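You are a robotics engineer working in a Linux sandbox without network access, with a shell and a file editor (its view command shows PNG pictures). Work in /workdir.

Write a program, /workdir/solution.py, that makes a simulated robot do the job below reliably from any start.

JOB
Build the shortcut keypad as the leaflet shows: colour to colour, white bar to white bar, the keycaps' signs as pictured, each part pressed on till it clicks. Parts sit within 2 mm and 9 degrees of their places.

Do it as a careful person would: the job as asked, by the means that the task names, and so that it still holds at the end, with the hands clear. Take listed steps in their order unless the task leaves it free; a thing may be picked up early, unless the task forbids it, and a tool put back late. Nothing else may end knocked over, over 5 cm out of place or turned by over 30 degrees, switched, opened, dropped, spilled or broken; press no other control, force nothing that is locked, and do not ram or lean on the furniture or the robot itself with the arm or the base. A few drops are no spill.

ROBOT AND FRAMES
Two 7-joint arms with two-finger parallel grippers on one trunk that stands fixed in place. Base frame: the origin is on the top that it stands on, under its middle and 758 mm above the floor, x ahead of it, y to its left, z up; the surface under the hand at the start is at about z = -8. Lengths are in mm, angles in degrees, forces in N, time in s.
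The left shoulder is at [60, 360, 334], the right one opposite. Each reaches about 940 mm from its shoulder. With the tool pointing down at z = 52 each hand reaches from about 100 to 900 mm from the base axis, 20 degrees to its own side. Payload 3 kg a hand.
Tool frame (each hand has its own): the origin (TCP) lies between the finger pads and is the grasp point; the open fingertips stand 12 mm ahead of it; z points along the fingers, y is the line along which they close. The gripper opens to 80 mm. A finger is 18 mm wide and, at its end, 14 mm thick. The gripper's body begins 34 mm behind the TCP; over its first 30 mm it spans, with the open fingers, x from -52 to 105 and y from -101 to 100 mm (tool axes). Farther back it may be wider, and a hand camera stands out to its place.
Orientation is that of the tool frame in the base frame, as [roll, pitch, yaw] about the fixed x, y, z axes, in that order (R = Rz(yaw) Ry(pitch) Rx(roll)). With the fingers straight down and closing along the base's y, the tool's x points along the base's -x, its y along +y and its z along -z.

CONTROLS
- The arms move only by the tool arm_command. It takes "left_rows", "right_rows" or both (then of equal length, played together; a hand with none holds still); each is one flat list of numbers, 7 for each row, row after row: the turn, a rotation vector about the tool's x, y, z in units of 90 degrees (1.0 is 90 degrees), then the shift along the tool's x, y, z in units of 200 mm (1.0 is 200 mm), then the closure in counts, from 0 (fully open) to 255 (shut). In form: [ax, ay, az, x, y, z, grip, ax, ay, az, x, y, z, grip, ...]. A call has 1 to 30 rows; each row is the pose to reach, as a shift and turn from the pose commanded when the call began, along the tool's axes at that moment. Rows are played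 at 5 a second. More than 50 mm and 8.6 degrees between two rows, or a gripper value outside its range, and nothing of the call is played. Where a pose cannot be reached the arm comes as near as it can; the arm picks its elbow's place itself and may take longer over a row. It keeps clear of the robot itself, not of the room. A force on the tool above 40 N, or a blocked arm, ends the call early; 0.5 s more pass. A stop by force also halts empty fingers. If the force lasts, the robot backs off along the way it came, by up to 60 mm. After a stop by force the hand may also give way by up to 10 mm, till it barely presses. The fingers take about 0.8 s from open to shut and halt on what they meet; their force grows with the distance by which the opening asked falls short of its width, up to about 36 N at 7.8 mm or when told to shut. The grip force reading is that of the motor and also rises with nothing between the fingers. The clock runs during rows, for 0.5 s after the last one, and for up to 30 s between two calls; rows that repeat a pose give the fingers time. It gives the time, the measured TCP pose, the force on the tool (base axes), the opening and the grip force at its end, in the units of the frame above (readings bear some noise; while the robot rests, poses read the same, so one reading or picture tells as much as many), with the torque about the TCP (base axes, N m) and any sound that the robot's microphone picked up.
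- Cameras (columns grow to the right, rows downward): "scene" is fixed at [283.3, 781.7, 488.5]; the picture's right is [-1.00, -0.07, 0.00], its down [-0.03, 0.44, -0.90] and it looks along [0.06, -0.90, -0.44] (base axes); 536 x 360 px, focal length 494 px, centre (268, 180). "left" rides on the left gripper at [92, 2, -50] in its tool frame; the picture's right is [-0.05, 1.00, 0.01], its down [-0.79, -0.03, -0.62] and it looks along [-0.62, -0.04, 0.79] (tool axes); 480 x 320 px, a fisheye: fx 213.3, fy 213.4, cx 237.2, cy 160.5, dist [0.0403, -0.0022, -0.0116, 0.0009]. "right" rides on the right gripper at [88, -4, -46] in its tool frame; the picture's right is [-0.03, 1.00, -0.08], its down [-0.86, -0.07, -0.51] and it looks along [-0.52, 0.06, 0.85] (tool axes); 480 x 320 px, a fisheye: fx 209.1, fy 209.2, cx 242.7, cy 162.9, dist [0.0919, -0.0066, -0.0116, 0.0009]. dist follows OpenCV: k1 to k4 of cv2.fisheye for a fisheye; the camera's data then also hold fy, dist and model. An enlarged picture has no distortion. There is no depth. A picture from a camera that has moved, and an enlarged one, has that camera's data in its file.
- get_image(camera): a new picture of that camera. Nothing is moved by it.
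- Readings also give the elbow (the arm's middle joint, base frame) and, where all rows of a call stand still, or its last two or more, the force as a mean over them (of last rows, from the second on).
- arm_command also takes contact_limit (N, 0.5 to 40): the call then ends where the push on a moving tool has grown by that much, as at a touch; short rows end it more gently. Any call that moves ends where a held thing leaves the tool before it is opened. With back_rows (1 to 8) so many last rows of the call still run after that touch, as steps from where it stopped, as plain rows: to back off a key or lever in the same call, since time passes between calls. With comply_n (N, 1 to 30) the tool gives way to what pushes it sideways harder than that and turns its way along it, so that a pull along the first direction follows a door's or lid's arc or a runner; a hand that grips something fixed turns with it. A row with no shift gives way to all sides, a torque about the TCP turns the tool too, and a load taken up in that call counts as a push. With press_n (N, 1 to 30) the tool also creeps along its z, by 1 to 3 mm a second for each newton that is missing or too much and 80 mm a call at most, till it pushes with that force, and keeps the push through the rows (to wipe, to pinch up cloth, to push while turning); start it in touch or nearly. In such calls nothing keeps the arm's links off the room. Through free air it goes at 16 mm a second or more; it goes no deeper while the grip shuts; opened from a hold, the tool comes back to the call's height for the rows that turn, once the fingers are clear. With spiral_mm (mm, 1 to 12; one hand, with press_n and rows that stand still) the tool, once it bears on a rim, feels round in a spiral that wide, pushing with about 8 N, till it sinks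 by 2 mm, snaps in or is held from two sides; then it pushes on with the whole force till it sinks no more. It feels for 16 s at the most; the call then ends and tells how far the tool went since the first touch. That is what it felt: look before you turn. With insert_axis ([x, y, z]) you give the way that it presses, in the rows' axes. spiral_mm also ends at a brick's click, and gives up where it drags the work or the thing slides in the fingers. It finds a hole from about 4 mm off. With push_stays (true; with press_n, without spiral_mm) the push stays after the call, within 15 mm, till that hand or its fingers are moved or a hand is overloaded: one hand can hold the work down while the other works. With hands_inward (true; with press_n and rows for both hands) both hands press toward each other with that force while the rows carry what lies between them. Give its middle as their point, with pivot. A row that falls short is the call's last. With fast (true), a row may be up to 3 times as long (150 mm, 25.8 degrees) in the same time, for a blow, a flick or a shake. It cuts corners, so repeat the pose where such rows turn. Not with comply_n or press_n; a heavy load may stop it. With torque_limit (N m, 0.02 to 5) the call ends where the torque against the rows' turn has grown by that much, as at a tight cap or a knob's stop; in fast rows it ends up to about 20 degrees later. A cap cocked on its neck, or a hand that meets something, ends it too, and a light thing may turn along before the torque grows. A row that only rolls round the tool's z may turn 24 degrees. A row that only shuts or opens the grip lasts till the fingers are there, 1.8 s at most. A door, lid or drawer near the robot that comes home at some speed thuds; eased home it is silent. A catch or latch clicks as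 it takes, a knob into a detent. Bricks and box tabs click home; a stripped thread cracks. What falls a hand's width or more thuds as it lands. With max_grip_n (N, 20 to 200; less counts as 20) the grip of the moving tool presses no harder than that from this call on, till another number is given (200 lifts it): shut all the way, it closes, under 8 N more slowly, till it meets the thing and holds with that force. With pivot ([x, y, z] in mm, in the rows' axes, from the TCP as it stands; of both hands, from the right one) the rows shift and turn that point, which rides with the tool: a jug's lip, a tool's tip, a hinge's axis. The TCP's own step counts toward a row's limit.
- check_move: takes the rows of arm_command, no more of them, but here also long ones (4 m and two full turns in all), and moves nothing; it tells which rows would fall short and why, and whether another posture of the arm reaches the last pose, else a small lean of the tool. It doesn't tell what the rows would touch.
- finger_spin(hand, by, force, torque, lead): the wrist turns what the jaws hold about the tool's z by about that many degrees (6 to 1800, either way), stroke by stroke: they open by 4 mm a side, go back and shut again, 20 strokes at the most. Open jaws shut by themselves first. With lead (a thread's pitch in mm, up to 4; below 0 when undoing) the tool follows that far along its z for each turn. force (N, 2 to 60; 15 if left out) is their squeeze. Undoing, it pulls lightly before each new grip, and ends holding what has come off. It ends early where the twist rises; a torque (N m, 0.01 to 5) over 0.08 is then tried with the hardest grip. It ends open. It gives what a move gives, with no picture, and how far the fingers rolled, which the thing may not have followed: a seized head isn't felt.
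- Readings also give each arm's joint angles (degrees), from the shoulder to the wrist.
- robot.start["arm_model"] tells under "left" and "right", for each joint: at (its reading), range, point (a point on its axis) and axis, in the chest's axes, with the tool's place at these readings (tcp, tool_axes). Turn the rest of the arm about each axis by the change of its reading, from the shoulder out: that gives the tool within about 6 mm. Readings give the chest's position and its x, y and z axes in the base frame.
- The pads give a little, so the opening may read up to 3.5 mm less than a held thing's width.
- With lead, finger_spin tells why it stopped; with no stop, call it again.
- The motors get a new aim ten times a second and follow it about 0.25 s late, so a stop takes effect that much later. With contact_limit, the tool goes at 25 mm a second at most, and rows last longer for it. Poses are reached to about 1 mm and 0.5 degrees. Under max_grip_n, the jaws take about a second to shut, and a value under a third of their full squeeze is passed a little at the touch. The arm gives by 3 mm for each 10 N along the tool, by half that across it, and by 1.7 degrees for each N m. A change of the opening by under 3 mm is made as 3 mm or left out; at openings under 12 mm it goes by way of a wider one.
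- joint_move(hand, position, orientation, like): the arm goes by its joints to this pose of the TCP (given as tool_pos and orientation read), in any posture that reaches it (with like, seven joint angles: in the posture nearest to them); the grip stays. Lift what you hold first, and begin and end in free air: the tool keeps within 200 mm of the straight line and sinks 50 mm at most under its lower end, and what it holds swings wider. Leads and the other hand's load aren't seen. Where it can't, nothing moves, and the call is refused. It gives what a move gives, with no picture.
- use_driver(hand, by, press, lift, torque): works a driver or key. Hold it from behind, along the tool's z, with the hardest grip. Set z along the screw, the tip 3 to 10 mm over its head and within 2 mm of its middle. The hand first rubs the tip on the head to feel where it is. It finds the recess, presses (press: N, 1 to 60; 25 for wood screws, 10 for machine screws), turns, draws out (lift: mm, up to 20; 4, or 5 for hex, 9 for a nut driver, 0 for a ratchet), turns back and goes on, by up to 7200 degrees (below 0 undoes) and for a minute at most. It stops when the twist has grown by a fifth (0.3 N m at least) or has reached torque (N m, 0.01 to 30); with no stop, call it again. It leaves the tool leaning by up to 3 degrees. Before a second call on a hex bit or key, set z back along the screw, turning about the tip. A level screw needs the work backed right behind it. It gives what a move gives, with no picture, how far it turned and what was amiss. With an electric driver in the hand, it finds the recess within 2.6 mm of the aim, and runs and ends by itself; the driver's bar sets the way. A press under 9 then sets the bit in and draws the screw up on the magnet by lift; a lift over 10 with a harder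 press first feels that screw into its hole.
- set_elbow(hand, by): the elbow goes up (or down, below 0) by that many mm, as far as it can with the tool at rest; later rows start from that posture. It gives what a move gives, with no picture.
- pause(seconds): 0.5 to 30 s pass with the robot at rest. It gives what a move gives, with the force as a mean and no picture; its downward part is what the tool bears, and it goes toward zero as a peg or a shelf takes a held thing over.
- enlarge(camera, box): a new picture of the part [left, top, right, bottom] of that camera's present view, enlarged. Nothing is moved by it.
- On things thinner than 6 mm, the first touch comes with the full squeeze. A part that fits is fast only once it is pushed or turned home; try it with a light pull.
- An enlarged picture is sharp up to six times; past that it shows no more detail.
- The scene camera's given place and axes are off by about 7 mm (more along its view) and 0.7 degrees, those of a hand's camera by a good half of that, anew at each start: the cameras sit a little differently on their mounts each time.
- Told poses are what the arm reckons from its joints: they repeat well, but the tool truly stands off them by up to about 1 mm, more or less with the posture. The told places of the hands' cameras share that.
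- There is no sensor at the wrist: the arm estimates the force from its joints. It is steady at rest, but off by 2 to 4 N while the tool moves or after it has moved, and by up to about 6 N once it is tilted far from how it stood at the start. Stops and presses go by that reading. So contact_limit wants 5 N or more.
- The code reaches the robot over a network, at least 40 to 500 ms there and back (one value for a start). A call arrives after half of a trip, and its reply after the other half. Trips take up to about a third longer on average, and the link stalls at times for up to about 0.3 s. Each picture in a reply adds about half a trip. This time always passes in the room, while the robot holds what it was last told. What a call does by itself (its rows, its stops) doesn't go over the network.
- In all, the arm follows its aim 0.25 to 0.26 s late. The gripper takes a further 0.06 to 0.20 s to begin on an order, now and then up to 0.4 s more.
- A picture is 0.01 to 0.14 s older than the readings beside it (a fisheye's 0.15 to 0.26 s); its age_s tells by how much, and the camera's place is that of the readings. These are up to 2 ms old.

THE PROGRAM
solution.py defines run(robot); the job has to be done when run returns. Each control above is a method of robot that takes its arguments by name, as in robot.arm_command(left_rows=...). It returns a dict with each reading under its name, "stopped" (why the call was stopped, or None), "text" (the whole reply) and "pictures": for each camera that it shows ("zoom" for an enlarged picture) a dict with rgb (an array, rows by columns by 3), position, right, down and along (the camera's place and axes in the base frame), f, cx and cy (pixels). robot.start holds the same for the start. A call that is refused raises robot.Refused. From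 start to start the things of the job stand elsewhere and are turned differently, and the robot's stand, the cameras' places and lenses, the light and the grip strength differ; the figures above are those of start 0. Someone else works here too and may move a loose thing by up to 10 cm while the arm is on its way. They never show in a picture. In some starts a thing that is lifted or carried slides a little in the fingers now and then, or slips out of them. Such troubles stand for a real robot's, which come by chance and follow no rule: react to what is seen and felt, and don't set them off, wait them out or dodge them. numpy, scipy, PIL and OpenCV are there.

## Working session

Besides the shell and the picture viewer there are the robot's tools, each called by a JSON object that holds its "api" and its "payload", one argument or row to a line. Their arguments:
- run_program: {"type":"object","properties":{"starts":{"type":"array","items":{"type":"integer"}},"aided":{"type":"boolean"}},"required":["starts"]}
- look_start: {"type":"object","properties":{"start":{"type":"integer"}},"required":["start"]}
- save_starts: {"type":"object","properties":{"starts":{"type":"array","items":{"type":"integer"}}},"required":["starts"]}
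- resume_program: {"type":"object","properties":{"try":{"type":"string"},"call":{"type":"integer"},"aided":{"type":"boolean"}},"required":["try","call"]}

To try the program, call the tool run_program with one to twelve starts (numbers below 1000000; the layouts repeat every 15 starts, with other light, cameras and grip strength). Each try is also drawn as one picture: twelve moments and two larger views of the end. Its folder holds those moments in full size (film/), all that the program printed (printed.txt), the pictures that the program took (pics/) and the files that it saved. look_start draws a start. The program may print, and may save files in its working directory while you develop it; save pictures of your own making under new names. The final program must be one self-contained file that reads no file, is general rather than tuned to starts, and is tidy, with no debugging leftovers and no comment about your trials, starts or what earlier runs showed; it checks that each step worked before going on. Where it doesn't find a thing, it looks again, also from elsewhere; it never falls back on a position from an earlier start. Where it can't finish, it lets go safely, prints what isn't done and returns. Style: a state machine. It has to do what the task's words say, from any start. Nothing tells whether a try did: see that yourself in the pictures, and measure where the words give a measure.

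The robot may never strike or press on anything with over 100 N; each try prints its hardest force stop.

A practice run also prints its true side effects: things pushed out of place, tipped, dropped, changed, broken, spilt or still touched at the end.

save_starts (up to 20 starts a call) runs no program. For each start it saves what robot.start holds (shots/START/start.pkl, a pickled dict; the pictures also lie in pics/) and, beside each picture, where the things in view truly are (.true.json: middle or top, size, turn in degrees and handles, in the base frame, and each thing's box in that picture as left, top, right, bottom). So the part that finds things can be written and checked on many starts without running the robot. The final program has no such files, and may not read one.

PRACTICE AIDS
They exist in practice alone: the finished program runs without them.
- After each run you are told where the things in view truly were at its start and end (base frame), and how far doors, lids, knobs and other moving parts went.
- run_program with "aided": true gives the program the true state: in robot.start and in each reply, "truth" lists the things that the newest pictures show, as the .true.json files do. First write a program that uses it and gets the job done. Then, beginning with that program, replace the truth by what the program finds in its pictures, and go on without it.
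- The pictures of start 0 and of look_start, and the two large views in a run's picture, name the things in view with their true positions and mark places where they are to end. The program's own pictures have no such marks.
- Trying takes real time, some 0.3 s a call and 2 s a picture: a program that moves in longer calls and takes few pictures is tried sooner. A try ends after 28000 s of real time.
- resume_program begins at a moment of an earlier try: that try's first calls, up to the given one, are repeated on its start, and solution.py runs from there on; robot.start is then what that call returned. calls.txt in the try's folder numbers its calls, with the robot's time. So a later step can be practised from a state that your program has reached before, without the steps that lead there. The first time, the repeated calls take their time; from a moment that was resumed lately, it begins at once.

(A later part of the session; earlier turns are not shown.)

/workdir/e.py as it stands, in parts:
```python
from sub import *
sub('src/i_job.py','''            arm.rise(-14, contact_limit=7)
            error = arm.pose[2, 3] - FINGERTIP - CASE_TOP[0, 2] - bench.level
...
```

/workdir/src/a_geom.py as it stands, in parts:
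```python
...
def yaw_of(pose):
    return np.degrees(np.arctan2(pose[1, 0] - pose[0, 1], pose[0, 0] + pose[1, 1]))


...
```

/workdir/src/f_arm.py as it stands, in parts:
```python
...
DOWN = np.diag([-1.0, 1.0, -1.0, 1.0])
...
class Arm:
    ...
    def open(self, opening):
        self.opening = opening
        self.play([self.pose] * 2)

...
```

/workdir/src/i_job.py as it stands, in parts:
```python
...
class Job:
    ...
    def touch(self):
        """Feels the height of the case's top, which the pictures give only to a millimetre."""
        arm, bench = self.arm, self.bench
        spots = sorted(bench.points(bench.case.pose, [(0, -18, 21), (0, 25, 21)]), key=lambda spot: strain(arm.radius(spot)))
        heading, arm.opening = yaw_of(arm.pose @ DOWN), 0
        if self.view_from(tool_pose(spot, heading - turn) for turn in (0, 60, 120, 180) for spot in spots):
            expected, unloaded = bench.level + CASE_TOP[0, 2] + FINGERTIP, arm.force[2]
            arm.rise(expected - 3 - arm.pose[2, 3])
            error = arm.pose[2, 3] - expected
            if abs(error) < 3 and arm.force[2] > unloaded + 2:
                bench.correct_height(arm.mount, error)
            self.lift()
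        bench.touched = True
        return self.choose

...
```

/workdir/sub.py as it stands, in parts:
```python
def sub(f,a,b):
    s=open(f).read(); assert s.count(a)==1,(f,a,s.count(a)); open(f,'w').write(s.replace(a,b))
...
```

```bash
cd /workdir && cat src/d_fit.py src/e_spot.py src/g_bench.py
```

```text
# ---------------------------------------------------------------- pictures and model fitting

def camera_pose(picture):
    left, _, right = np.linalg.svd(np.array([picture["right"], picture["down"], picture["along"]], float).T)
    pose = frame(picture["position"])
    pose[:3, :3] = left @ right
    return pose


class Mount:
    """Where a hand's camera sits on the tool: as told, and as calibrated."""

    def __init__(self, told):
        self.told = told
        self.true = told.copy()
        self.calibrated = False


class View:
    """An enlarged, and so undistorted, picture of a hand's camera."""

    def __init__(self, picture, mount, gap):
        self.rgb = np.ascontiguousarray(picture["rgb"], np.uint8)
        self.f = picture["f"]
        self.centre = np.array([picture["cx"], picture["cy"]]) - 0.5
        self.size = np.array(self.rgb.shape[1::-1])
        self.mount, self.gap = mount, gap
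        self.tool = camera_pose(picture) @ inv(mount.told)
        self.log = np.log(self.rgb.astype(np.float32) + np.float32(6 + 0.15 * self.rgb.mean()))

    @property
    def camera(self):
        return self.tool @ self.mount.true

    def pixels(self, local):
        return local[..., :2] / np.maximum(local[..., 2:], 1.0) * self.f + self.centre

    def project(self, points):
        return self.pixels(apply(inv(self.camera), points))

    def on_level(self, pixels, z):
        """Where the rays through these pixels meet the height z."""
        flat = (np.asarray(pixels, float) - self.centre) / self.f
        camera = self.camera
        rays = np.concatenate([flat, np.ones_like(flat[..., :1])], -1) @ camera[:3, :3].T
        return camera[:3, 3] + rays * (z - camera[2, 3]) / np.minimum(rays[..., 2:], -1e-3)

    def shows(self, pixels, margin=3):
        return ((pixels > margin) & (pixels < self.size - 1 - margin)).all(-1)


def hidden(points, eye, solids):
    """Which points lie behind one of the convex solids, seen from the eye."""
    behind = np.zeros(len(points), bool)
    for walls in solids:
        start = points @ walls[:, :3].T + walls[:, 3] + 0.1
        rise = walls[:, :3] @ eye + walls[:, 3] + 0.1 - start
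        meets = -start / np.where(abs(rise) < 1e-9, 1e-9, rise)
        behind |= np.where(rise < 0, meets, 0).max(1, initial=0) < np.where(rise >= 0, meets, 1).min(1, initial=1)
    return behind


class Outline:
    """The edge points of a shape that a view shows; poses are in the camera's frame."""

    def __init__(self, view, shape, pose, blockers=()):
        table, eye = shape.table, inv(pose)[:3, 3]
        sight = unit(eye - table[:, :3])
        first, second = (table[:, 9:12] * sight).sum(1) > 0.03, (table[:, 12:15] * sight).sum(1) > 0.03
        keep = (first != second) | (first & (table[:, 17] > 0))
        keep[keep] = ~hidden(table[keep, :3], eye, shape.solids)
        for other, other_pose in blockers:
            back = inv(other_pose)
            keep[keep] = ~hidden(apply(back @ pose, table[keep, :3]), back[:3, 3], other.solids)
        self.unhidden = int(keep.sum())
        keep[keep] = view.shows(view.pixels(apply(pose, table[keep, :3])))
        table, sight, rim = table[keep], sight[keep], (first != second)[keep]
        across = unit(np.cross(table[:, 3:6], sight))
        across *= np.sign((across * table[:, 6:9]).sum(1))[:, None]
        bulge = np.where(rim[:, None], -across, unit(table[:, 9:12] + table[:, 12:15]))
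        self.view = view
        self.points = table[:, :3] + bulge * table[:, 16:17]
        self.tint = table[:, 15].astype(int)
        self.tints = shape.tints
        self.pixels = self.at(pose)
        along = unit(view.pixels(apply(pose, self.points + 0.1 * table[:, 3:6])) - self.pixels)
        normals = along[:, ::-1] * (1, -1)
        inward = view.pixels(apply(pose, self.points + 0.1 * across)) - self.pixels
        self.normals = normals * np.sign((normals * inward).sum(1))[:, None]
        depth = apply(pose, self.points)[:, 2].mean() if len(table) else pose[2, 3]
        self.px_per_mm = view.f / max(depth, 20.0)

    def at(self, pose):
        return self.view.pixels(apply(pose, self.points))

    def snap(self, reach):
        """Looks across each edge, up to reach pixels, for the picture's own edge."""
        if not len(self.points):
            self.targets, self.found = self.pixels, np.zeros(0, bool)
            return
        steps = np.arange(-np.ceil(reach) - 4, np.ceil(reach) + 4.1, 0.5)
        along = self.normals[:, ::-1] * (1, -1)
        profile = 0
        for side in np.linspace(-1, 1, 7) * np.clip(0.4 * self.px_per_mm, 1, 4):
            grid = ((self.pixels + side * along)[:, None] + steps[:, None] * self.normals[:, None]).astype(np.float32)
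            profile = profile + cv2.remap(self.view.log, grid, None, cv2.INTER_LINEAR, borderMode=cv2.BORDER_REPLICATE)
        slope = gaussian_filter1d(profile, 2.0, axis=1, order=1) * (2 / 7)
        wanted = np.array([contrast(*t) if t else np.zeros(3) for t in self.tints])[self.tint]
        steep = norm(slope, axis=2)
        strength = np.sqrt(steep * np.where(self.tint[:, None] > 0, (slope * wanted[:, None]).sum(2).clip(0), steep))
        middle, inner = strength[:, 1:-1], steps[1:-1]
        peaks = (middle >= strength[:, :-2]) & (middle >= strength[:, 2:]) & (abs(inner) <= reach)
        merit = peaks * middle ** 0.7 * np.exp(-0.7 * (inner / reach) ** 2)
        k, rows = merit.argmax(1) + 1, np.arange(len(merit))
        before, top, after = strength[rows, k - 1], strength[rows, k], strength[rows, k + 1]
        offset = steps[k] + 0.25 * np.clip((before - after) / np.minimum(before - 2 * top + after, -1e-9), -1, 1)
        self.targets = self.pixels + offset[:, None] * self.normals
        self.found = peaks[rows, k - 1] & (top > 0.025)

    def errors(self, pose):
        return ((self.at(pose) - self.targets) * self.normals).sum(1)[self.found]

    def agreement(self, pose):
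        """The share of the edge points that lie on an edge of the picture; small marks weigh more."""
        close = abs(self.errors(pose)) < max(0.8, 0.2 * self.px_per_mm)
        weights = np.maximum(np.bincount(self.tint), 10.0)[self.tint] ** -0.7
        return weights[self.found][close].sum() / max(weights.sum(), 2)

    def chroma(self, colour):
        """The colour that the picture has just inside the edges of this paint."""
        painted = np.array([tint is not None and tint[0] == colour for tint in self.tints])[self.tint]
        inside = (self.pixels + 1.2 * self.px_per_mm * self.normals)[painted]
        columns, rows = np.clip(np.rint(inside), 0, self.view.size - 1).astype(int).T
        return np.median(self.view.log[rows, columns] @ CHROMA, axis=0) if len(inside) else np.zeros(2)


def refine(terms, poses_of, start, spread, reaches=(1.0, 0.6, 0.4, 0.4), centre=None):
    """Moves the parameters till the shapes' edges lie on the pictures' edges.

    terms: (view, shape, blockers); poses_of(parameters) gives each term's pose in its camera's frame;
    spread: how far each parameter is expected to lie from centre (zero if left out).
    Gives the parameters and each term's agreement.
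    """
    x, spread = np.array(start, float), np.asarray(spread, float)
    centre = np.zeros(len(x)) if centre is None else centre
    for reach in reaches:
        outlines = [Outline(view, shape, pose, blockers) for (view, shape, blockers), pose in zip(terms, poses_of(x))]
        noise, tolerance = [], []
        for outline in outlines:
            pixels = max(reach * outline.px_per_mm, 1.5 + reach)
            outline.snap(pixels)
            noise += [max(0.7, 0.12 * outline.px_per_mm)] * outline.found.sum()
            tolerance += [pixels / 4] * outline.found.sum()

        def errors(at):
            return np.concatenate([outline.errors(pose) for outline, pose in zip(outlines, poses_of(at))])

        now = errors(x)
        slopes = np.array([(errors(x + 1e-3 * step) - now) / 1e-3 for step in np.eye(len(x))]).T
        change = np.zeros(len(x))
        for _ in range(6):
            weight = 1 / (1 + ((now + slopes @ change) / tolerance) ** 2) ** 2 / np.square(noise)
            change = -np.linalg.solve(slopes.T * weight @ slopes + np.diag(spread ** -2),
                                      slopes.T @ (weight * now) + (x - centre) / spread ** 2)
        x += change
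    return x, [outline.agreement(pose) for outline, pose in zip(outlines, poses_of(x))]


def edge_maps(image, tints):
    """For each tint and each of 16 directions, how much of an edge each pixel has (0 to 1)."""
    image = cv2.GaussianBlur(image, (0, 0), 0.7)
    gx, gy = cv2.Sobel(image, cv2.CV_32F, 1, 0, scale=0.125), cv2.Sobel(image, cv2.CV_32F, 0, 1, scale=0.125)
    maps = np.zeros((len(tints), 16) + image.shape[:2], np.float32)
    for i, tint in enumerate(tints):
        wanted = contrast(*tint).astype(np.float32) if tint else None
        dx, dy = (gx @ wanted, gy @ wanted) if tint else (gx, gy)
        slopes = [dx * float(np.cos(k * np.pi / 8)) + dy * float(np.sin(k * np.pi / 8)) for k in range(8)]
        slopes = slopes + [-s for s in slopes] if tint else [norm(s, axis=2) for s in slopes] * 2
        for k in range(16):
            excess = np.maximum(slopes[k] - abs(slopes[(k + 4) % 16]), 0)
            maps[i, k] = excess / (excess + 0.08)
    return maps


def search(view, shape, guesses, reach, grain, blockers=()):
    """Slides each guessed pose (camera frame) over the picture, up to reach mm in steps of grain mm.

    Gives (score, index of the guess, shift in pixels), best first.
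    """
    outlines = [Outline(view, shape, guess, blockers) for guess in guesses]
    seen = [outline for outline in outlines if len(outline.points) >= 8]
    if not seen:
        return []
    shrink = max(1.0, grain * seen[0].px_per_mm)
    half = int(np.ceil(reach * seen[0].px_per_mm / shrink))
    every = np.vstack([outline.pixels for outline in seen])
    corner = every.min(0) - (half + 2) * shrink
    extent = np.ceil((every.max(0) - corner) / shrink).astype(int) + half + 3
    warp = np.array([[shrink, 0, corner[0]], [0, shrink, corner[1]]])
    image = cv2.warpAffine(cv2.GaussianBlur(view.log, (0, 0), 0.4 * shrink), warp, (int(extent[0]), int(extent[1])),
                           flags=cv2.INTER_LINEAR | cv2.WARP_INVERSE_MAP, borderMode=cv2.BORDER_REPLICATE)
    windows = sliding_window_view(edge_maps(image, shape.tints), (2 * half + 1,) * 2, axis=(2, 3))
    results = []
    for index, outline in enumerate(outlines):
        if len(outline.points) < 8:
            continue
        some = np.unique(np.linspace(0, len(outline.points) - 1, 160).astype(int))
        cell = np.rint((outline.pixels[some] - corner) / shrink).astype(int) - half
        way = np.rint(bearing(outline.normals[some].T) / 22.5).astype(int) % 16
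        votes = windows[outline.tint[some], way, cell[:, 1], cell[:, 0]].mean(0)
        row, column = np.unravel_index(votes.argmax(), votes.shape)
        results.append((float(votes[row, column]), index, (np.array([column, row]) - half) * shrink))
    return sorted(results, key=lambda result: -result[0])



# ---------------------------------------------------------------- spotting things from far

def blurred(image, sigma):
    return cv2.GaussianBlur(image, (0, 0), sigma)


class TopView:
    """A view redrawn as seen from straight above, true to size at the height z."""

    GRAIN = 2.0

    def __init__(self, view, z):
        middle = view.on_level(view.size / 2, z)[:2]
        corners = view.on_level(view.size * oblong(1, 1, 0, 0.5, 0.5)[:, :2], z)[:, :2].clip(middle - 350, middle + 350)
        x, y = np.meshgrid(*(np.arange(low, high, self.GRAIN) for low, high in zip(corners.min(0), corners.max(0))))
        self.places = np.dstack([x, y, np.full_like(x, z)])
        pixels = view.project(self.places).astype(np.float32)
        smooth = blurred(view.log, 0.4 * self.GRAIN * view.f / (view.camera[2, 3] - z))
        self.log = cv2.remap(smooth, pixels, None, cv2.INTER_LINEAR, borderMode=cv2.BORDER_REPLICATE)
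        self.chroma = self.log @ CHROMA - np.median(view.log @ CHROMA, axis=(0, 1)).clip(-0.12, 0.08)
        self.valid = view.shows(pixels)

    def moved(self, image, offset):
        """At each place, what the image holds this far (mm) from it."""
        warp = np.c_[np.eye(2), -np.rint(offset[:2] / self.GRAIN)]
        return cv2.warpAffine(image, warp, image.shape[1::-1], flags=cv2.INTER_NEAREST, borderMode=cv2.BORDER_REPLICATE)

    def peaks(self, score, least):
        score = (score * self.valid).astype(np.float32)
        return list(zip(*np.nonzero((score >= cv2.dilate(score, np.ones((15, 15)))) & (score > least))))

    def cases(self):
        """(score, pose) wherever the six colours lie as on the case."""
        wanted = np.array([unit(chroma_of(colour)) for colour in SOCKETS])
        wanted = ((wanted - wanted.mean(0)) / norm(wanted - wanted.mean(0))).astype(np.float32)
        chroma, yaws, scores = blurred(self.chroma, 6 / self.GRAIN), range(0, 360, 5), []
        for yaw in yaws:
            seen = np.array([self.moved(chroma, apply(upright((0, 0, 0), yaw), (*xy, 0))) for xy in SOCKETS.values()])
            seen -= seen.mean(0)
            scores.append(np.einsum("kijc,kc->ij", seen, wanted) / np.sqrt(np.einsum("kijc,kijc->ij", seen, seen) + 0.02))
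        best, which = np.max(scores, 0), np.argmax(scores, 0)
        return [(best[at], upright(self.places[at], yaws[which[at]])) for at in self.peaks(best, 0.55)]

    def parts(self, part):
        """(score, pose) wherever a patch of the part's colour and size stands out."""
        chroma = blurred(self.chroma, 3 / self.GRAIN)
        log = blurred(self.log - 0.85 * self.log.mean(2, keepdims=True), 2.5 / self.GRAIN)
        if part.colour:
            paint = chroma_of(part.colour)
            likeness = np.exp(-(chroma @ (unit(paint)[::-1] * (1, -1)) / 0.17) ** 2)
            likeness *= np.clip(chroma @ paint / (0.8 * paint @ paint), 0, 1) ** 2
        else:
            likeness = np.exp(-(norm(chroma - (-0.03, -0.06), axis=2) / 0.2) ** 2)
        steps = [norm(self.moved(log, offset) - log, axis=2) for offset in disc(part.extent[0] / 2 + 6, 0, sides=12)]
        apart = np.sort(steps, axis=0)[:8].mean(0)
        score = likeness * apart / (apart + 0.25)
        return [(score[at], frame(self.places[at])) for at in self.peaks(score, 0.08)]


def stereo_points(views):
    """Points on the edges of whatever stands about, by matching views from different places."""
    greys, masks = [], []
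    for view in views:
        grey = blurred(view.log.mean(2), 0.8)
        greys.append(grey - blurred(grey, 3))
        mask = np.ones(grey.shape, np.uint8)
        corners = view.pixels(apply(inv(view.mount.true), finger_shape(view.gap).corners))
        for finger in np.split(corners.clip(-5000, 5000).astype(np.int32), 2):
            cv2.fillConvexPoly(mask, cv2.convexHull(finger), 0)
        masks.append(cv2.erode(mask, np.ones((15, 15))))
    clouds = []
    for view, grey, mask in zip(views, greys, masks):
        texture, eye = blurred(grey ** 2, 2.5), view.camera[2, 3]
        heights = eye - 1 / np.linspace(1 / (eye + 50), 1 / (0.35 * eye), 200)
        square, costs = view.size / 2 + oblong(100, 100, 0)[:, :2], []
        for z in heights:
            misfits = []
            for other, other_grey, other_mask in zip(views, greys, masks):
                if other is not view:
                    warp = cv2.getPerspectiveTransform(np.float32(other.project(view.on_level(square, z))), np.float32(square))
                    seen = cv2.warpPerspective(np.where(other_mask, other_grey, 3), warp, grey.shape[::-1], borderValue=3)
                    misfits.append(np.minimum(blurred((seen - grey) ** 2, 2.5) / (texture + 1e-6), 1))
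            costs.append(np.uint8(255 * (np.sum(misfits, 0) - np.max(misfits, 0)) / (len(misfits) - 1)))
        rows, columns = np.nonzero((mask > 0) & (texture > 0.007 ** 2))
        costs = np.array([cost[rows, columns] for cost in costs]).T
        best = costs.argmin(1)
        rival = np.where(abs(np.arange(len(heights)) - best[:, None]) > 4, costs, 255).min(1)
        sure = (costs.min(1) < 64) & (costs.min(1) < 0.4 * rival)
        clouds.append(view.on_level(np.c_[columns, rows][sure], heights[best[sure], None]))
    points = np.vstack(clouds)
    witnesses = sum(cKDTree(cloud).query(points)[0] < 4 for cloud in clouds if len(cloud))
    return np.unique(np.rint(points[witnesses >= 2] / 3), axis=0) * 3


# ---------------------------------------------------------------- what is known of the desk

SURE = 0.5
STANDING = (5, 5, 3, 0.1, 0.1, 10)
LOOSE = (5, 5, 5, 5, 5, 10)


class Bench:
    def __init__(self):
        self.case = Thing("case", case_shape())
        self.parts = leaflet_steps()
        self.size = 1.0
        self.level = 15.0
        self.touched = False
        self.room = np.zeros((0, 3))
        self.paints = {colour: chroma_of(colour) for colour in SOCKETS}

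    def points(self, pose, nominal):
        return apply(pose, np.multiply(nominal, self.size))

    def centre(self, thing):
        return self.points(thing.pose, thing.middle)

    def seat(self, part):
        return self.case.pose @ frame(part.seat * self.size)

    def hub(self):
        """The middle of the work."""
        places = np.array([self.centre(thing) for thing in self.parts + [self.case]])
        return (places.min(0) + places.max(0)) / 2

    def place_case(self, pose):
        self.case.pose, self.case.found = upright(pose[:3, 3], yaw_of(pose)), True
        for part in self.parts:
            if part.seated:
                part.pose = self.seat(part)

    def seen(self, view, pose):
        return inv(view.camera) @ pose @ scaled(self.size)

    def blockers(self, view, thing):
        """The fingers and the other parts in the view."""
        others = [part for part in self.parts if part.found and part is not thing
                  and view.shows(view.project(self.centre(part)), -250)]
        return [(finger_shape(view.gap), inv(view.mount.true))] + [(p.shape, self.seen(view, p.pose)) for p in others]

    def settle(self, view, thing, guess, spread, reaches=(1.2, 0.7, 0.4, 0.4)):
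        """The pose near the guess that fits the view, and how well (0 to 1)."""
        spread = np.array(spread, float)
        if thing is not self.case and thing.round:
            spread[5] = 0.01
        x, (agreement,) = refine([(view, thing.shape, self.blockers(view, thing))],
                                 lambda x: [self.seen(view, guess @ frame(x[:3], x[3:]))], np.zeros(6), spread, reaches)
        return guess @ frame(x[:3], x[3:]), agreement

    def find(self, view, thing, guesses, reach, spread, tries=1, grain=0.7):
        """Like settle, for the best of many guesses that may be up to reach mm off; a tie goes to the first guess."""
        ranked = search(view, thing.shape, [self.seen(view, guess) for guess in guesses], reach, grain,
                        self.blockers(view, thing))
        starts = []
        for _, index, shift in ranked:
            if len(starts) < tries and not any(alike(guesses[index], start, np.inf, 40) for start in starts):
                middle = self.points(guesses[index], thing.shape.table[:, :3].mean(0))
                starts.append(frame(view.on_level(view.project(middle) + shift, middle[2]) - middle) @ guesses[index])
        fits = [self.settle(view, thing, start, spread, (1.7 * grain, grain, 0.5, 0.4)) for start in starts]
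        fits.append(self.settle(view, thing, guesses[0], spread, (0.7, 0.5, 0.4)))
        return max(fits, key=lambda fit: fit[1] + 0.04 * alike(fit[0], guesses[0], np.inf, 20))

    def off_colour(self, view, part, pose):
        """What it costs the fit that the hue at this pose is not that of the part's socket."""
        if not part.colour:
            return 0
        chroma = Outline(view, part.shape, self.seen(view, pose), self.blockers(view, part)).chroma(part.colour)
        wanted = self.paints[part.colour]
        return (norm(chroma - wanted * np.clip(chroma @ wanted / (wanted @ wanted), 0.4, 2)) / 0.6) ** 2

    def share_out(self, parts, sightings):
        """Gives each of the parts a place of its own from the sightings, (part, merit, pose), where there is one."""
        taken = [other.pose for other in self.parts if other.found and other not in parts]
        places, merits, poses = [], np.zeros((len(parts), len(sightings))), {}
        for part, merit, pose in sorted(sightings, key=lambda sighting: sighting[1]):
            if not any(alike(pose, other, 10, 180) for other in taken):
                column = next((k for k, place in enumerate(places) if alike(place, pose, 10, 180)), len(places))
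                places[column:column + 1] = [pose]
                merits[parts.index(part), column], poses[part, column] = merit, pose
        columns = dict(zip(*linear_sum_assignment(-merits)))
        for row, part in enumerate(parts):
            part.found = (part, columns.get(row)) in poses
            part.pose = poses.get((part, columns.get(row)), part.pose)

    def find_case(self, view, guess, reach, yaws):
        """The case near a rough guess, whatever its distance."""
        sight = guess[:3, 3] - view.camera[:3, 3]
        guesses = [frame(sight * farther) @ spun(guess, yaw) for yaw in yaws for farther in np.linspace(-0.12, 0.12, 9)]
        pose, _ = self.find(view, self.case, guesses, reach, (20, 20, 20, 0.5, 0.5, 5), grain=1.2)
        return self.settle(view, self.case, pose, (20, 20, 20, 1, 1, 5))

    def track_case(self, view, reach):
        """Updates the case from a close view; it counts as lost if it isn't within reach mm."""
        pose, agreement = self.find(view, self.case, [at_height(self.case.pose, self.level)], reach,
                                    (3, 3, 0.03, 0.02, 0.02, 2))
        if agreement < SURE:
            self.case.found = False
            raise Trouble("the case is not where it was")
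        self.place_case(pose)

    def calibrate(self, mount, sightings):
        """Finds the camera's true mount and the case's pose and size from (view, the case in that camera's frame)."""
        views, guess, sample = [view for view, _ in sightings], self.case.pose, self.case.shape.table[::10, :3]
        spread = np.r_[4, 4, 4, 0.5, 0.5, 0.5, 15, 15, 15, 9, 5, [0.3, 0.3, 0.3, 0.05, 0.05, 0.05] * len(views)]

        def poses_of(x):
            case = guess @ upright(x[6:9], x[9]) @ scaled(1 + x[10] / 100)
            return [inv(view.tool @ frame(play[:3], play[3:]) @ mount.told @ frame(x[:3], x[3:6])) @ case
                    for view, play in zip(views, x[11:].reshape(-1, 6))]

        def misfit(x):
            offsets = [view.pixels(apply(pose, sample)) - view.pixels(apply(sighted, sample))
                       for pose, (view, sighted) in zip(poses_of(x), sightings)]
            return np.r_[3 * np.ravel(offsets), x / spread]

        x = least_squares(misfit, np.zeros(len(spread)), x_scale=spread, max_nfev=20).x
        terms = [(view, self.case.shape, self.blockers(view, self.case)) for view in views]
        x, agreements = refine(terms, poses_of, x, spread, (0.6, 0.4))
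        if min(agreements) < 0.8 * SURE or abs(x[11:]).max() > 1.5:
            raise Trouble("the views of the case disagree")
        mount.true, mount.calibrated = mount.told @ frame(x[:3], x[3:6]), True
        self.size = 1 + x[10] / 100
        self.place_case(guess @ upright(x[6:9], x[9]))
        outlines = [Outline(view, shape, pose, blockers) for (view, shape, blockers), pose in zip(terms, poses_of(x))]
        if self.touched:
            felt, self.level = self.level, self.case.pose[2, 3]
            self.correct_height(mount, felt - self.level)
        else:
            self.level = self.case.pose[2, 3]
            self.paints = {colour: np.median([outline.chroma(colour) for outline in outlines], 0) for colour in SOCKETS}

    def correct_height(self, mount, error):
        mount.true = raised(mount.true, -error)
        self.level += error
        self.place_case(raised(self.case.pose, error))

    def stand_off(self, view, part, pose):
        """How far a part seen at this pose has yet to go into its seat; None if it hasn't entered it."""
        seat = self.seat(part)
        middle = self.points(pose, part.middle)
        sight, offset = unit(middle - view.camera[:3, 3]), middle - self.points(seat, part.middle)
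        offset -= sight * np.clip(offset[:2] @ sight[:2] / (sight[:2] @ sight[:2]), -2.5, 2.5)
        turn = inv(seat) @ pose
        turned = max(tilt_of(turn), 0 if part.round else abs(wrap(yaw_of(turn), part.period)))
        return offset[2] if norm(offset[:2]) < 1.2 and turned < 8 and offset[2] < part.travel - 0.8 else None
```

```bash
cd /workdir && cat dev.py mk.sh sm.sh x1.py sub.py rp.py; ls runs | tail -30
```

```text
# ======== development tail
import time as _time, pickle as _pickle, sys as _sys
np.set_printoptions(precision=2,suppress=True,linewidth=200)
_G=dict(n=0,pic=0,call=0,log=[],state='',clock=0,t0=_time.time(),brief=[])
_LOG=open('log.txt','w')
def _p(*a): _LOG.write(' '.join(str(x) for x in a)+'\n'); _LOG.flush()
_print=print
def print(*a): _p('!!',*a); _print(f"[{_G['call']}]",*a)
def _show(p): return f'{p[:3,3]}{turn_of(p).round(1)}'
def _overlay(view,shape,pose,blockers,tag):
    im=cv2.convertScaleAbs(view.rgb[...,::-1].copy(),alpha=min(2.5,100/view.rgb.mean()))
    o=Outline(view,shape,pose,blockers); o.snap(max(2,.4*o.px_per_mm))
    e=abs(((o.pixels-o.targets)*o.normals).sum(1))
    for u,f,k in zip(o.pixels,o.found,e): cv2.circle(im,(int(u[0]*16),int(u[1]*16)),20 if o.px_per_mm>4 else 10,(0,255,0) if f and k<max(.7,.17*o.px_per_mm) else (255,0,255),-1,cv2.LINE_AA,4)
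    cv2.imwrite(f"o{view.id:03d}_{_G['state']}_{tag.replace(' ','_')}.jpg",im)
def _wrap(cls,name):
    def deco(f):
        old=getattr(cls,name)
        def new(self,*a,**k): return f(old,self,*a,**k)
        new.__name__=name; setattr(cls,name,new)
    return deco
@_wrap(View,'__init__')
def _(old,self,picture,*a):
    old(self,picture,*a); _G['pic']+=1; self.id=_G['pic']
    _G.setdefault('views',{})[self.id]=dict(pic={k:v for k,v in picture.items() if k!='rgb'},gap=self.gap,told=self.mount.told,true=self.mount.true)
def _rec(self,view,thing,guess,r,what):
    _p(f'   {what} v{view.id} {thing.name} q={r[1]:.2f}',_show(r[0]),'d',_show(inv(guess)@r[0]),f'hue {self.off_colour(view,thing,r[0]):.2f}' if getattr(thing,'colour',0) else '')
    _G['log'].append(dict(state=_G['state'],view=view.id,name=thing.name,pose=r[0],q=r[1],size=self.size,level=self.level,case=self.case.pose,guess=guess,index=self.parts.index(thing) if thing in self.parts else -1,parts=[(p.pose,p.found,p.seated) for p in self.parts]))
    if _G['state']!='survey': _overlay(view,thing.shape,self.seen(view,r[0]),self.blockers(view,thing),thing.name)
@_wrap(Bench,'find')
def _(old,self,view,thing,guesses,*a,**k):
    _G['in']=1
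    try: r=old(self,view,thing,guesses,*a,**k)
    finally: _G['in']=0
    _rec(self,view,thing,guesses[0],r,'find'); return r
@_wrap(Bench,'settle')
def _(old,self,view,thing,guess,*a,**k):
    r=old(self,view,thing,guess,*a,**k)
    if not _G.get('in'): _rec(self,view,thing,guess,r,'settle')
    return r
@_wrap(Bench,'stand_off')
def _(old,self,*a):
    r=old(self,*a); _p('   STAND',a[1].name,r and round(r,2),_show(inv(self.seat(a[1]))@a[2])) if _G['state']!='approach' or r is not None else 0; return r
@_wrap(Arm,'centre')
def _(old,self,goal,tol):
    n=_G['call']; e0=(self.pose-goal)[:2,3]; old(self,goal,tol); _p('   CENTRE',tol,goal[:3,3],'calls',_G['call']-n,'first',e0,'left',(self.pose-goal)[:2,3])
@_wrap(Bench,'correct_height')
def _(old,self,m,e): old(self,m,e); _p('   TOUCH',round(e,2),round(self.level,2))
@_wrap(Bench,'calibrate')
def _(old,self,mount,s):
    old(self,mount,s); _p('   CAL',len(s),_show(inv(mount.told)@mount.true),self.size,self.level)
for _n in 'park choose scout map_room find_case calibrate survey prepare approach grip carry align press check push set_down recover finish touch examine'.split():
    if hasattr(Job,_n):
        @_wrap(Job,_n)
        def _(old,self,_n=_n):
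            _G['state']=_n; pl=self.plan
            if _n!='choose': _p(f"== {_n} call {_G['call']} t={_G['clock']:.0f} real={_time.time()-_G['t0']:.0f} {self.arm.side} {pl.part.name if pl else ''}")
            if _n=='prepare':
                t=pl.part.pose@pl.grasp
                _p(f'   PLAN cost {pl.cost:.1f} {pl.arm.side} yaw {pl.yaw} rest {None if pl.rest is None else _show(pl.rest)} twist {pl.arm.twist(t):.0f} radius {pl.arm.radius(t[:3,3]):.0f} hand {self.planner.hand_room(t):.0f} fingers',np.array(self.planner.finger_room(pl.part,pl.part.pose,pl.grasp)))
            if _n in('push','set_down','find_case','survey','calibrate','examine'): _G['brief'].append(_n+(':'+pl.part.name if pl and _n in('push','set_down') else ''))
            r=old(self)
            if _n=='map_room': np.save('room.npy',self.bench.room)
            if _n=='survey':
                for p in self.bench.parts: _p('   PART',p.name,p.found,_show(p.pose))
            return r
class _Spy:
    def __init__(s,robot): s._r=robot; s.start=robot.start; s.Refused=robot.Refused
    def __getattr__(s,n):
        def f(**k):
            _G['call']+=1; r=getattr(s._r,n)(**k); _G['clock']=r.get('clock',_G['clock'])
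            if n=='arm_command':
                side='left' if 'left_rows' in k else 'right'; o={a:b for a,b in k.items() if 'rows' not in a and a!='insert_axis'}
                extra=[l[:110] for l in r['text'].split('\n') if not l.startswith(('left','right','chest','clock','stops so'))]
                _p(f"      #{_G['call']} {len(k[side+'_rows'])//7}r",o or '',r[side+'_tool_pos'],'F',r[side+'_wrist_force'],'gap',r[side+'_finger_gap'],extra or '')
            elif n=='check_move' and 'short' in r['text']: _p('      check:',r['text'][:200])
            return r
        return f
def run(robot):
    try: Job(_Spy(robot)).run()
    finally:
        _pickle.dump(dict(log=_G['log'],views=_G.get('views')),open('fits.pkl','wb')); _print(_G['brief'],'pics',_G['pic'],'real',round(_time.time()-_G['t0']))
#!/bin/sh
cd /workdir; if [ "$1" = final ]; then cat src/[a-z]_*.py > solution.py; else cat src/[a-z]_*.py dev.py $1 > solution.py; fi; python -m py_compile solution.py && wc -l solution.py
#!/bin/bash
# one-line-ish summary per run folder
for d in "$@"; do echo "--- $d"; grep -hE "CAL|TOUCH" $d/log.txt | sed -e 's/  */ /g' | cut -c1-70 | tr '\n' ' '; echo
echo -n " cost:"; grep PLAN $d/log.txt | awk '{printf " %s",$3}'; echo
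echo -n " stand:"; grep STAND $d/log.txt | sed -e 's/\[.*//' | awk '{printf " %s",$NF}'; echo " | spirals $(grep -c spiral_mm $d/log.txt) snaps $(grep -c 'heard: snap' $d/log.txt) short $(grep -c 'check:' $d/log.txt)"
grep -hE "passed its limit|left the tool|thud" $d/log.txt | sed -e 's/  */ /g' | cut -c1-190 | head -5
done
PATIENCE=16
def sub(f,a,b):
    s=open(f).read(); assert s.count(a)==1,(f,a,s.count(a)); open(f,'w').write(s.replace(a,b))
def between(f,a,b,new):
    s=open(f).read(); assert s.count(a)==1,(f,a,s.count(a)); i=s.index(a); j=s.index(b,i+1) if b else len(s); open(f,'w').write(s[:i]+new+s[j:])
import glob,pickle,time,sys
for _f in sorted(glob.glob('src/[a-h]_*.py')): exec(open(_f).read())
from mont import mont
np.set_printoptions(precision=2,suppress=True,linewidth=200)
def show(p): return f'{p[:3,3]}{turn_of(p).round(1)}'
class Run:
    def __init__(s,d):
        s.d=glob.glob('runs/'+d+'*')[0]; D=pickle.load(open(s.d+'/fits.pkl','rb')); s.log=D['log']; s.V=D['views']; s.files=sorted(glob.glob(s.d+'/pics/*_zoom.png'),key=lambda f:int(f.split('/')[-1].split('_')[0]))
        s.files=s.files[-len(s.V):]
    def view(s,i):
        v=s.V[i]; m=Mount(v['told']); m.true=v['true']; pic=dict(v['pic']); pic['rgb']=cv2.imread(s.files[i-1])[...,::-1]
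        w=View(pic,m,v['gap']); w.id=i; return w
    def bench(s,e):
        b=Bench(); b.size=e['size']; b.level=e['level']; b.case.pose=e['case']; b.case.found=True
        for p,st in zip(b.parts,e.get('parts',[])): p.pose,p.found,p.seated=st
        t=b.case if e['name']=='case' else b.parts[e['index']] if 'index' in e else next(p for p in b.parts if p.name==e['name'])
        return b,t
def overlay(view,shape,pose,blockers=(),text=None):
    im=cv2.convertScaleAbs(view.rgb[...,::-1].copy(),alpha=min(2.5,100/view.rgb.mean()))
    o=Outline(view,shape,pose,blockers); o.snap(max(2,.4*o.px_per_mm))
    e=abs(((o.pixels-o.targets)*o.normals).sum(1))
    for u,f,k in zip(o.pixels,o.found,e): cv2.circle(im,(int(u[0]*16),int(u[1]*16)),20 if o.px_per_mm>4 else 10,(0,255,0) if f and k<max(.7,.17*o.px_per_mm) else (255,0,255),-1,cv2.LINE_AA,4)
    if text: cv2.putText(im,text,(3,14),0,.5,(0,255,255),1)
    return im
009_start13
010_start3
010_start9
011_start15
011_start16
011_start17
011_start18
011_start19
011_start20
011_start21
011_start22
011_start23
011_start24
012_start17
013_start17
014_start17
015_start17
016_start17
017_start17
018_start15
018_start17
019_start15
020_start15
020_start16
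020_start18
020_start19
021_start15
021_start16
021_start18
021_start19
```

```bash
cd /workdir && python - <<'E'
from sub import *
sub('src/i_job.py','''        heading, arm.opening = yaw_of(arm.pose @ DOWN), 0
''','''        heading = yaw_of(arm.pose @ DOWN)
        arm.open(0)
''')
E
./mk.sh x1.py
```

```text
1568 solution.py
```

{"api": "run_program", "payload": {
  "starts": [15]
}}

```text
start 15: the simulator could not run this start; take another
```

```bash
cd /workdir && ls runs | tail -3; ls runs/022* | head; tail -5 runs/022*/log.txt; df -h . | tail -1; free -g; nproc
```

```text
021_start18
021_start19
022_start15
log.txt
o004_scout_case.jpg
o009_calibrate_case.jpg
o010_calibrate_case.jpg
o011_calibrate_case.jpg
o012_calibrate_case.jpg
o013_calibrate_case.jpg
o014_calibrate_case.jpg
o028_approach_display.jpg
o029_approach_display.jpg
      #189 11r  [259.4, 192.4, 55.2] F [-1.0, -2.1, 0.2] gap 14.1 
   find v56 case q=0.96 [249.84 164.07  11.8 ][  -0.    -0.  -107.6] d [0.17 0.2  0.  ][ 0. -0.  0.] 
   settle v57 red switch q=0.94 [259.82 192.79  36.58][  -0.1   -0.6 -107.9] d [-0.17  0.28  0.06][ 0.1 -0.2 -0.1] hue 0.00
== align call 191 t=268 real=170 left red switch
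      #192 5r  [259.0, 192.9, 32.0] F [-0.6, -2.2, 0.4] gap 14.1 
/dev/vda        252G  2.1G   80G   3% /
               total        used        free      shared  buff/cache   available
Mem:               3           0           3           0           0           3
Swap:              0           0           0
2
```

```bash
cd /workdir && ./sm.sh runs/022*; grep -A14 "== touch" runs/022_start15/log.txt | cut -c1-170; grep -A12 "== press" runs/022_start15/log.txt | cut -c1-170 | head -60; grep '!!' runs/022_start15/log.txt
```

```text
--- runs/022_start15
 CAL 6 [0.32 2.58 5.45][ 0. -0.1 -0.2] 1.006682573219831 11.7671338703  TOUCH 0.03 11.8 
 cost: 11.6 0.0 0.0 3.3 0.3
 stand: -0.06 -0.09 -0.2 | spirals 1 snaps 3 short 2
== touch call 47 t=68 real=40 left 
      #48 2r  [219.0, 145.4, 145.8] F [0.0, -1.6, -0.9] gap 0.0 
      #51 6r  [234.3, 167.8, 33.1] F [-2.0, -2.4, -0.6] gap 0.0 
      #52 10r  [234.3, 167.6, 23.5] F [-5.2, -3.1, 10.6] gap 0.0 
   TOUCH 0.03 11.8
      #53 4r  [234.3, 168.0, 53.4] F [-3.7, -2.2, 0.6] gap 0.0 
== survey call 53 t=77 real=44 left 
      #56 15r  [228.1, -144.3, 307.2] F [-1.0, -1.1, -0.9] gap 79.8 
   find v16 display q=0.28 [ 144.04 -141.32   15.92][ -0.   -0.  -50.2] d [  3.97 -15.08   0.12][ -0.   -0.  -50.2] 
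   find v17 display q=0.26 [ 245.04 -106.51   16.83][-0.  -0.  15.1] d [16.97 13.72  1.03][-0.  -0.  15.1] 
   find v18 display q=0.28 [ 140.47 -158.49   16.93][   0.     0.  -137.4] d [8.4  5.74 1.13][   0.     0.  -137.4] 
   find v19 display q=0.32 [ 186.24 -195.01   15.75][  -0.    -0.  -153.2] d [10.17  3.22 -0.05][  -0.    -0.  -153.2] 
   find v20 display q=0.83 [ 241.86 -207.15   15.07][-0.  -0.  83.7] d [-2.21 -0.92 -0.73][-0.  -0.  83.7] 
   find v21 display q=0.36 [ 57.   -15.37  16.15][   0.    -0.  -111.6] d [-5.07 -3.13  0.35][   0.    -0.  -111.6] 
   find v22 display q=0.26 [227.9   11.9   17.16][  0.  -0. -23.] d [ 9.82 20.14  1.36][  0.  -0. -23.] 
== press call 91 t=126 real=79 left display
      #92 6r  [290.4, 151.4, 29.2] F [-1.1, -1.9, 7.5] gap 40.3 
      #93 6r {'press_n': 12, 'spiral_mm': 2} [288.2, 151.7, 25.1] F [-2.6, -3.6, 3.5] gap 40.3 ['the left tool went since the first touch: [-2.3, 0.3, -4.0]', 'stopped in
      #94 4r  [288.4, 151.7, 25.0] F [-3.2, -2.6, 9.2] gap 40.3 
      #95 4r  [288.6, 151.5, 24.9] F [-3.1, -0.5, 15.2] gap 40.3 
      #96 4r  [288.5, 151.2, 24.0] F [-6.8, -1.3, 20.5] gap 40.3 ['heard: snap']
      #97 7r  [288.5, 151.2, 24.1] F [-3.0, -1.6, -1.8] gap 40.3 
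      #98 2r  [288.3, 151.3, 25.0] F [-2.4, -3.5, 1.6] gap 50.2 
      #99 4r  [288.2, 151.9, 56.5] F [-0.6, -0.6, -1.9] gap 50.2 
== check call 99 t=144 real=93 left display
   find v34 case q=1.00 [250.15 163.13  11.77][  -0.     0.  -107.6] d [-0.01 -1.32 -0.03][-0.   0.  -0.5] 
   settle v35 display q=0.84 [287.51 151.38   6.35][   0.    -0.1 -107.5] d [-0.07 -0.7   0.72][ 0.1 -0.   0.1] 
   settle v35 display q=0.83 [288.8  150.94   5.12][  -0.     0.  -107.6] d [-0.04  0.66 -1.31][-0.  -0.  -0.1] 
--
== press call 119 t=171 real=109 left yellow switch
      #120 6r  [241.1, 133.4, 26.4] F [-2.1, -0.8, 1.0] gap 14.1 
      #121 4r  [241.1, 133.4, 26.2] F [-3.4, -0.3, 8.6] gap 14.1 
      #122 4r  [241.1, 133.4, 26.1] F [-4.6, -0.1, 16.4] gap 14.1 
      #123 4r  [240.9, 133.3, 24.9] F [-5.4, -0.3, 20.2] gap 14.1 ['heard: snap']
      #124 7r  [240.9, 133.3, 24.9] F [-1.9, -0.5, -3.5] gap 14.1 
      #125 2r  [240.9, 133.4, 24.9] F [-1.9, -0.5, 0.3] gap 23.9 
      #126 4r  [241.3, 134.1, 57.9] F [-1.3, -1.2, 1.0] gap 23.9 
== check call 126 t=185 real=118 left yellow switch
   find v42 case q=1.00 [250.02 162.89  11.74][  -0.    -0.  -107.6] d [ 0.16  0.17 -0.06][-0.  -0.  -0.1] 
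   settle v43 yellow switch q=0.94 [240.27 133.39   7.13][  -0.    -0.  -107.5] d [-0.15 -0.37  0.32][ 0.  -0.   0.1] hue 0.00
   settle v43 yellow switch q=0.94 [240.26 133.4    7.14][  -0.    -0.  -107.5] d [-0.15 -0.38 -0.46][ 0.  -0.   0.1] hue 0.00
   settle v43 yellow switch q=0.48 [241.34 133.06   7.34][  -0.    -0.  -107.5] d [-0.15  0.75 -1.06][-0.  -0.   0.1] hue 0.00
--
== press call 149 t=215 real=137 left green switch
      #150 6r  [250.3, 163.7, 27.6] F [-3.5, -3.9, 0.4] gap 14.1 
      #151 5r  [250.2, 164.1, 25.8] F [-3.9, -2.3, 13.0] gap 14.1 
      #152 4r  [249.9, 164.2, 24.7] F [-5.6, -3.1, 13.2] gap 14.1 ['heard: snap']
      #153 5r  [249.8, 164.2, 24.7] F [-2.8, -2.4, 0.1] gap 14.1 
      #154 2r  [249.8, 164.3, 24.7] F [-2.9, -1.7, -0.3] gap 23.9 
      #155 4r  [249.8, 164.1, 56.4] F [-2.5, -2.3, -0.4] gap 23.9 
== check call 155 t=225 real=144 left green switch
   find v50 case q=1.00 [249.7  164.28  11.75][   0.    -0.  -107.6] d [-0.68 -0.56 -0.05][0. 0. 0.] 
   settle v51 green switch q=1.00 [249.63 164.24   6.55][  -0.    -0.  -107.8] d [ 0.07 -0.05 -0.27][-0.  -0.  -0.2] hue 0.01
   settle v51 green switch q=0.65 [249.38 163.42   6.87][   0.    -0.  -107.8] d [ 0.92 -0.04 -0.75][ 0.   0.  -0.1] hue 0.01
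   settle v51 green switch q=0.67 [249.27 163.09   6.73][   0.    -0.  -107.8] d [ 1.26 -0.05 -1.69][ 0.   0.  -0.2] hue 0.00
   settle v51 green switch q=0.59 [248.84 161.76   6.78][   0.     0.  -107.9] d [ 2.67 -0.05 -2.44][ 0.   0.  -0.3] hue 0.02
```

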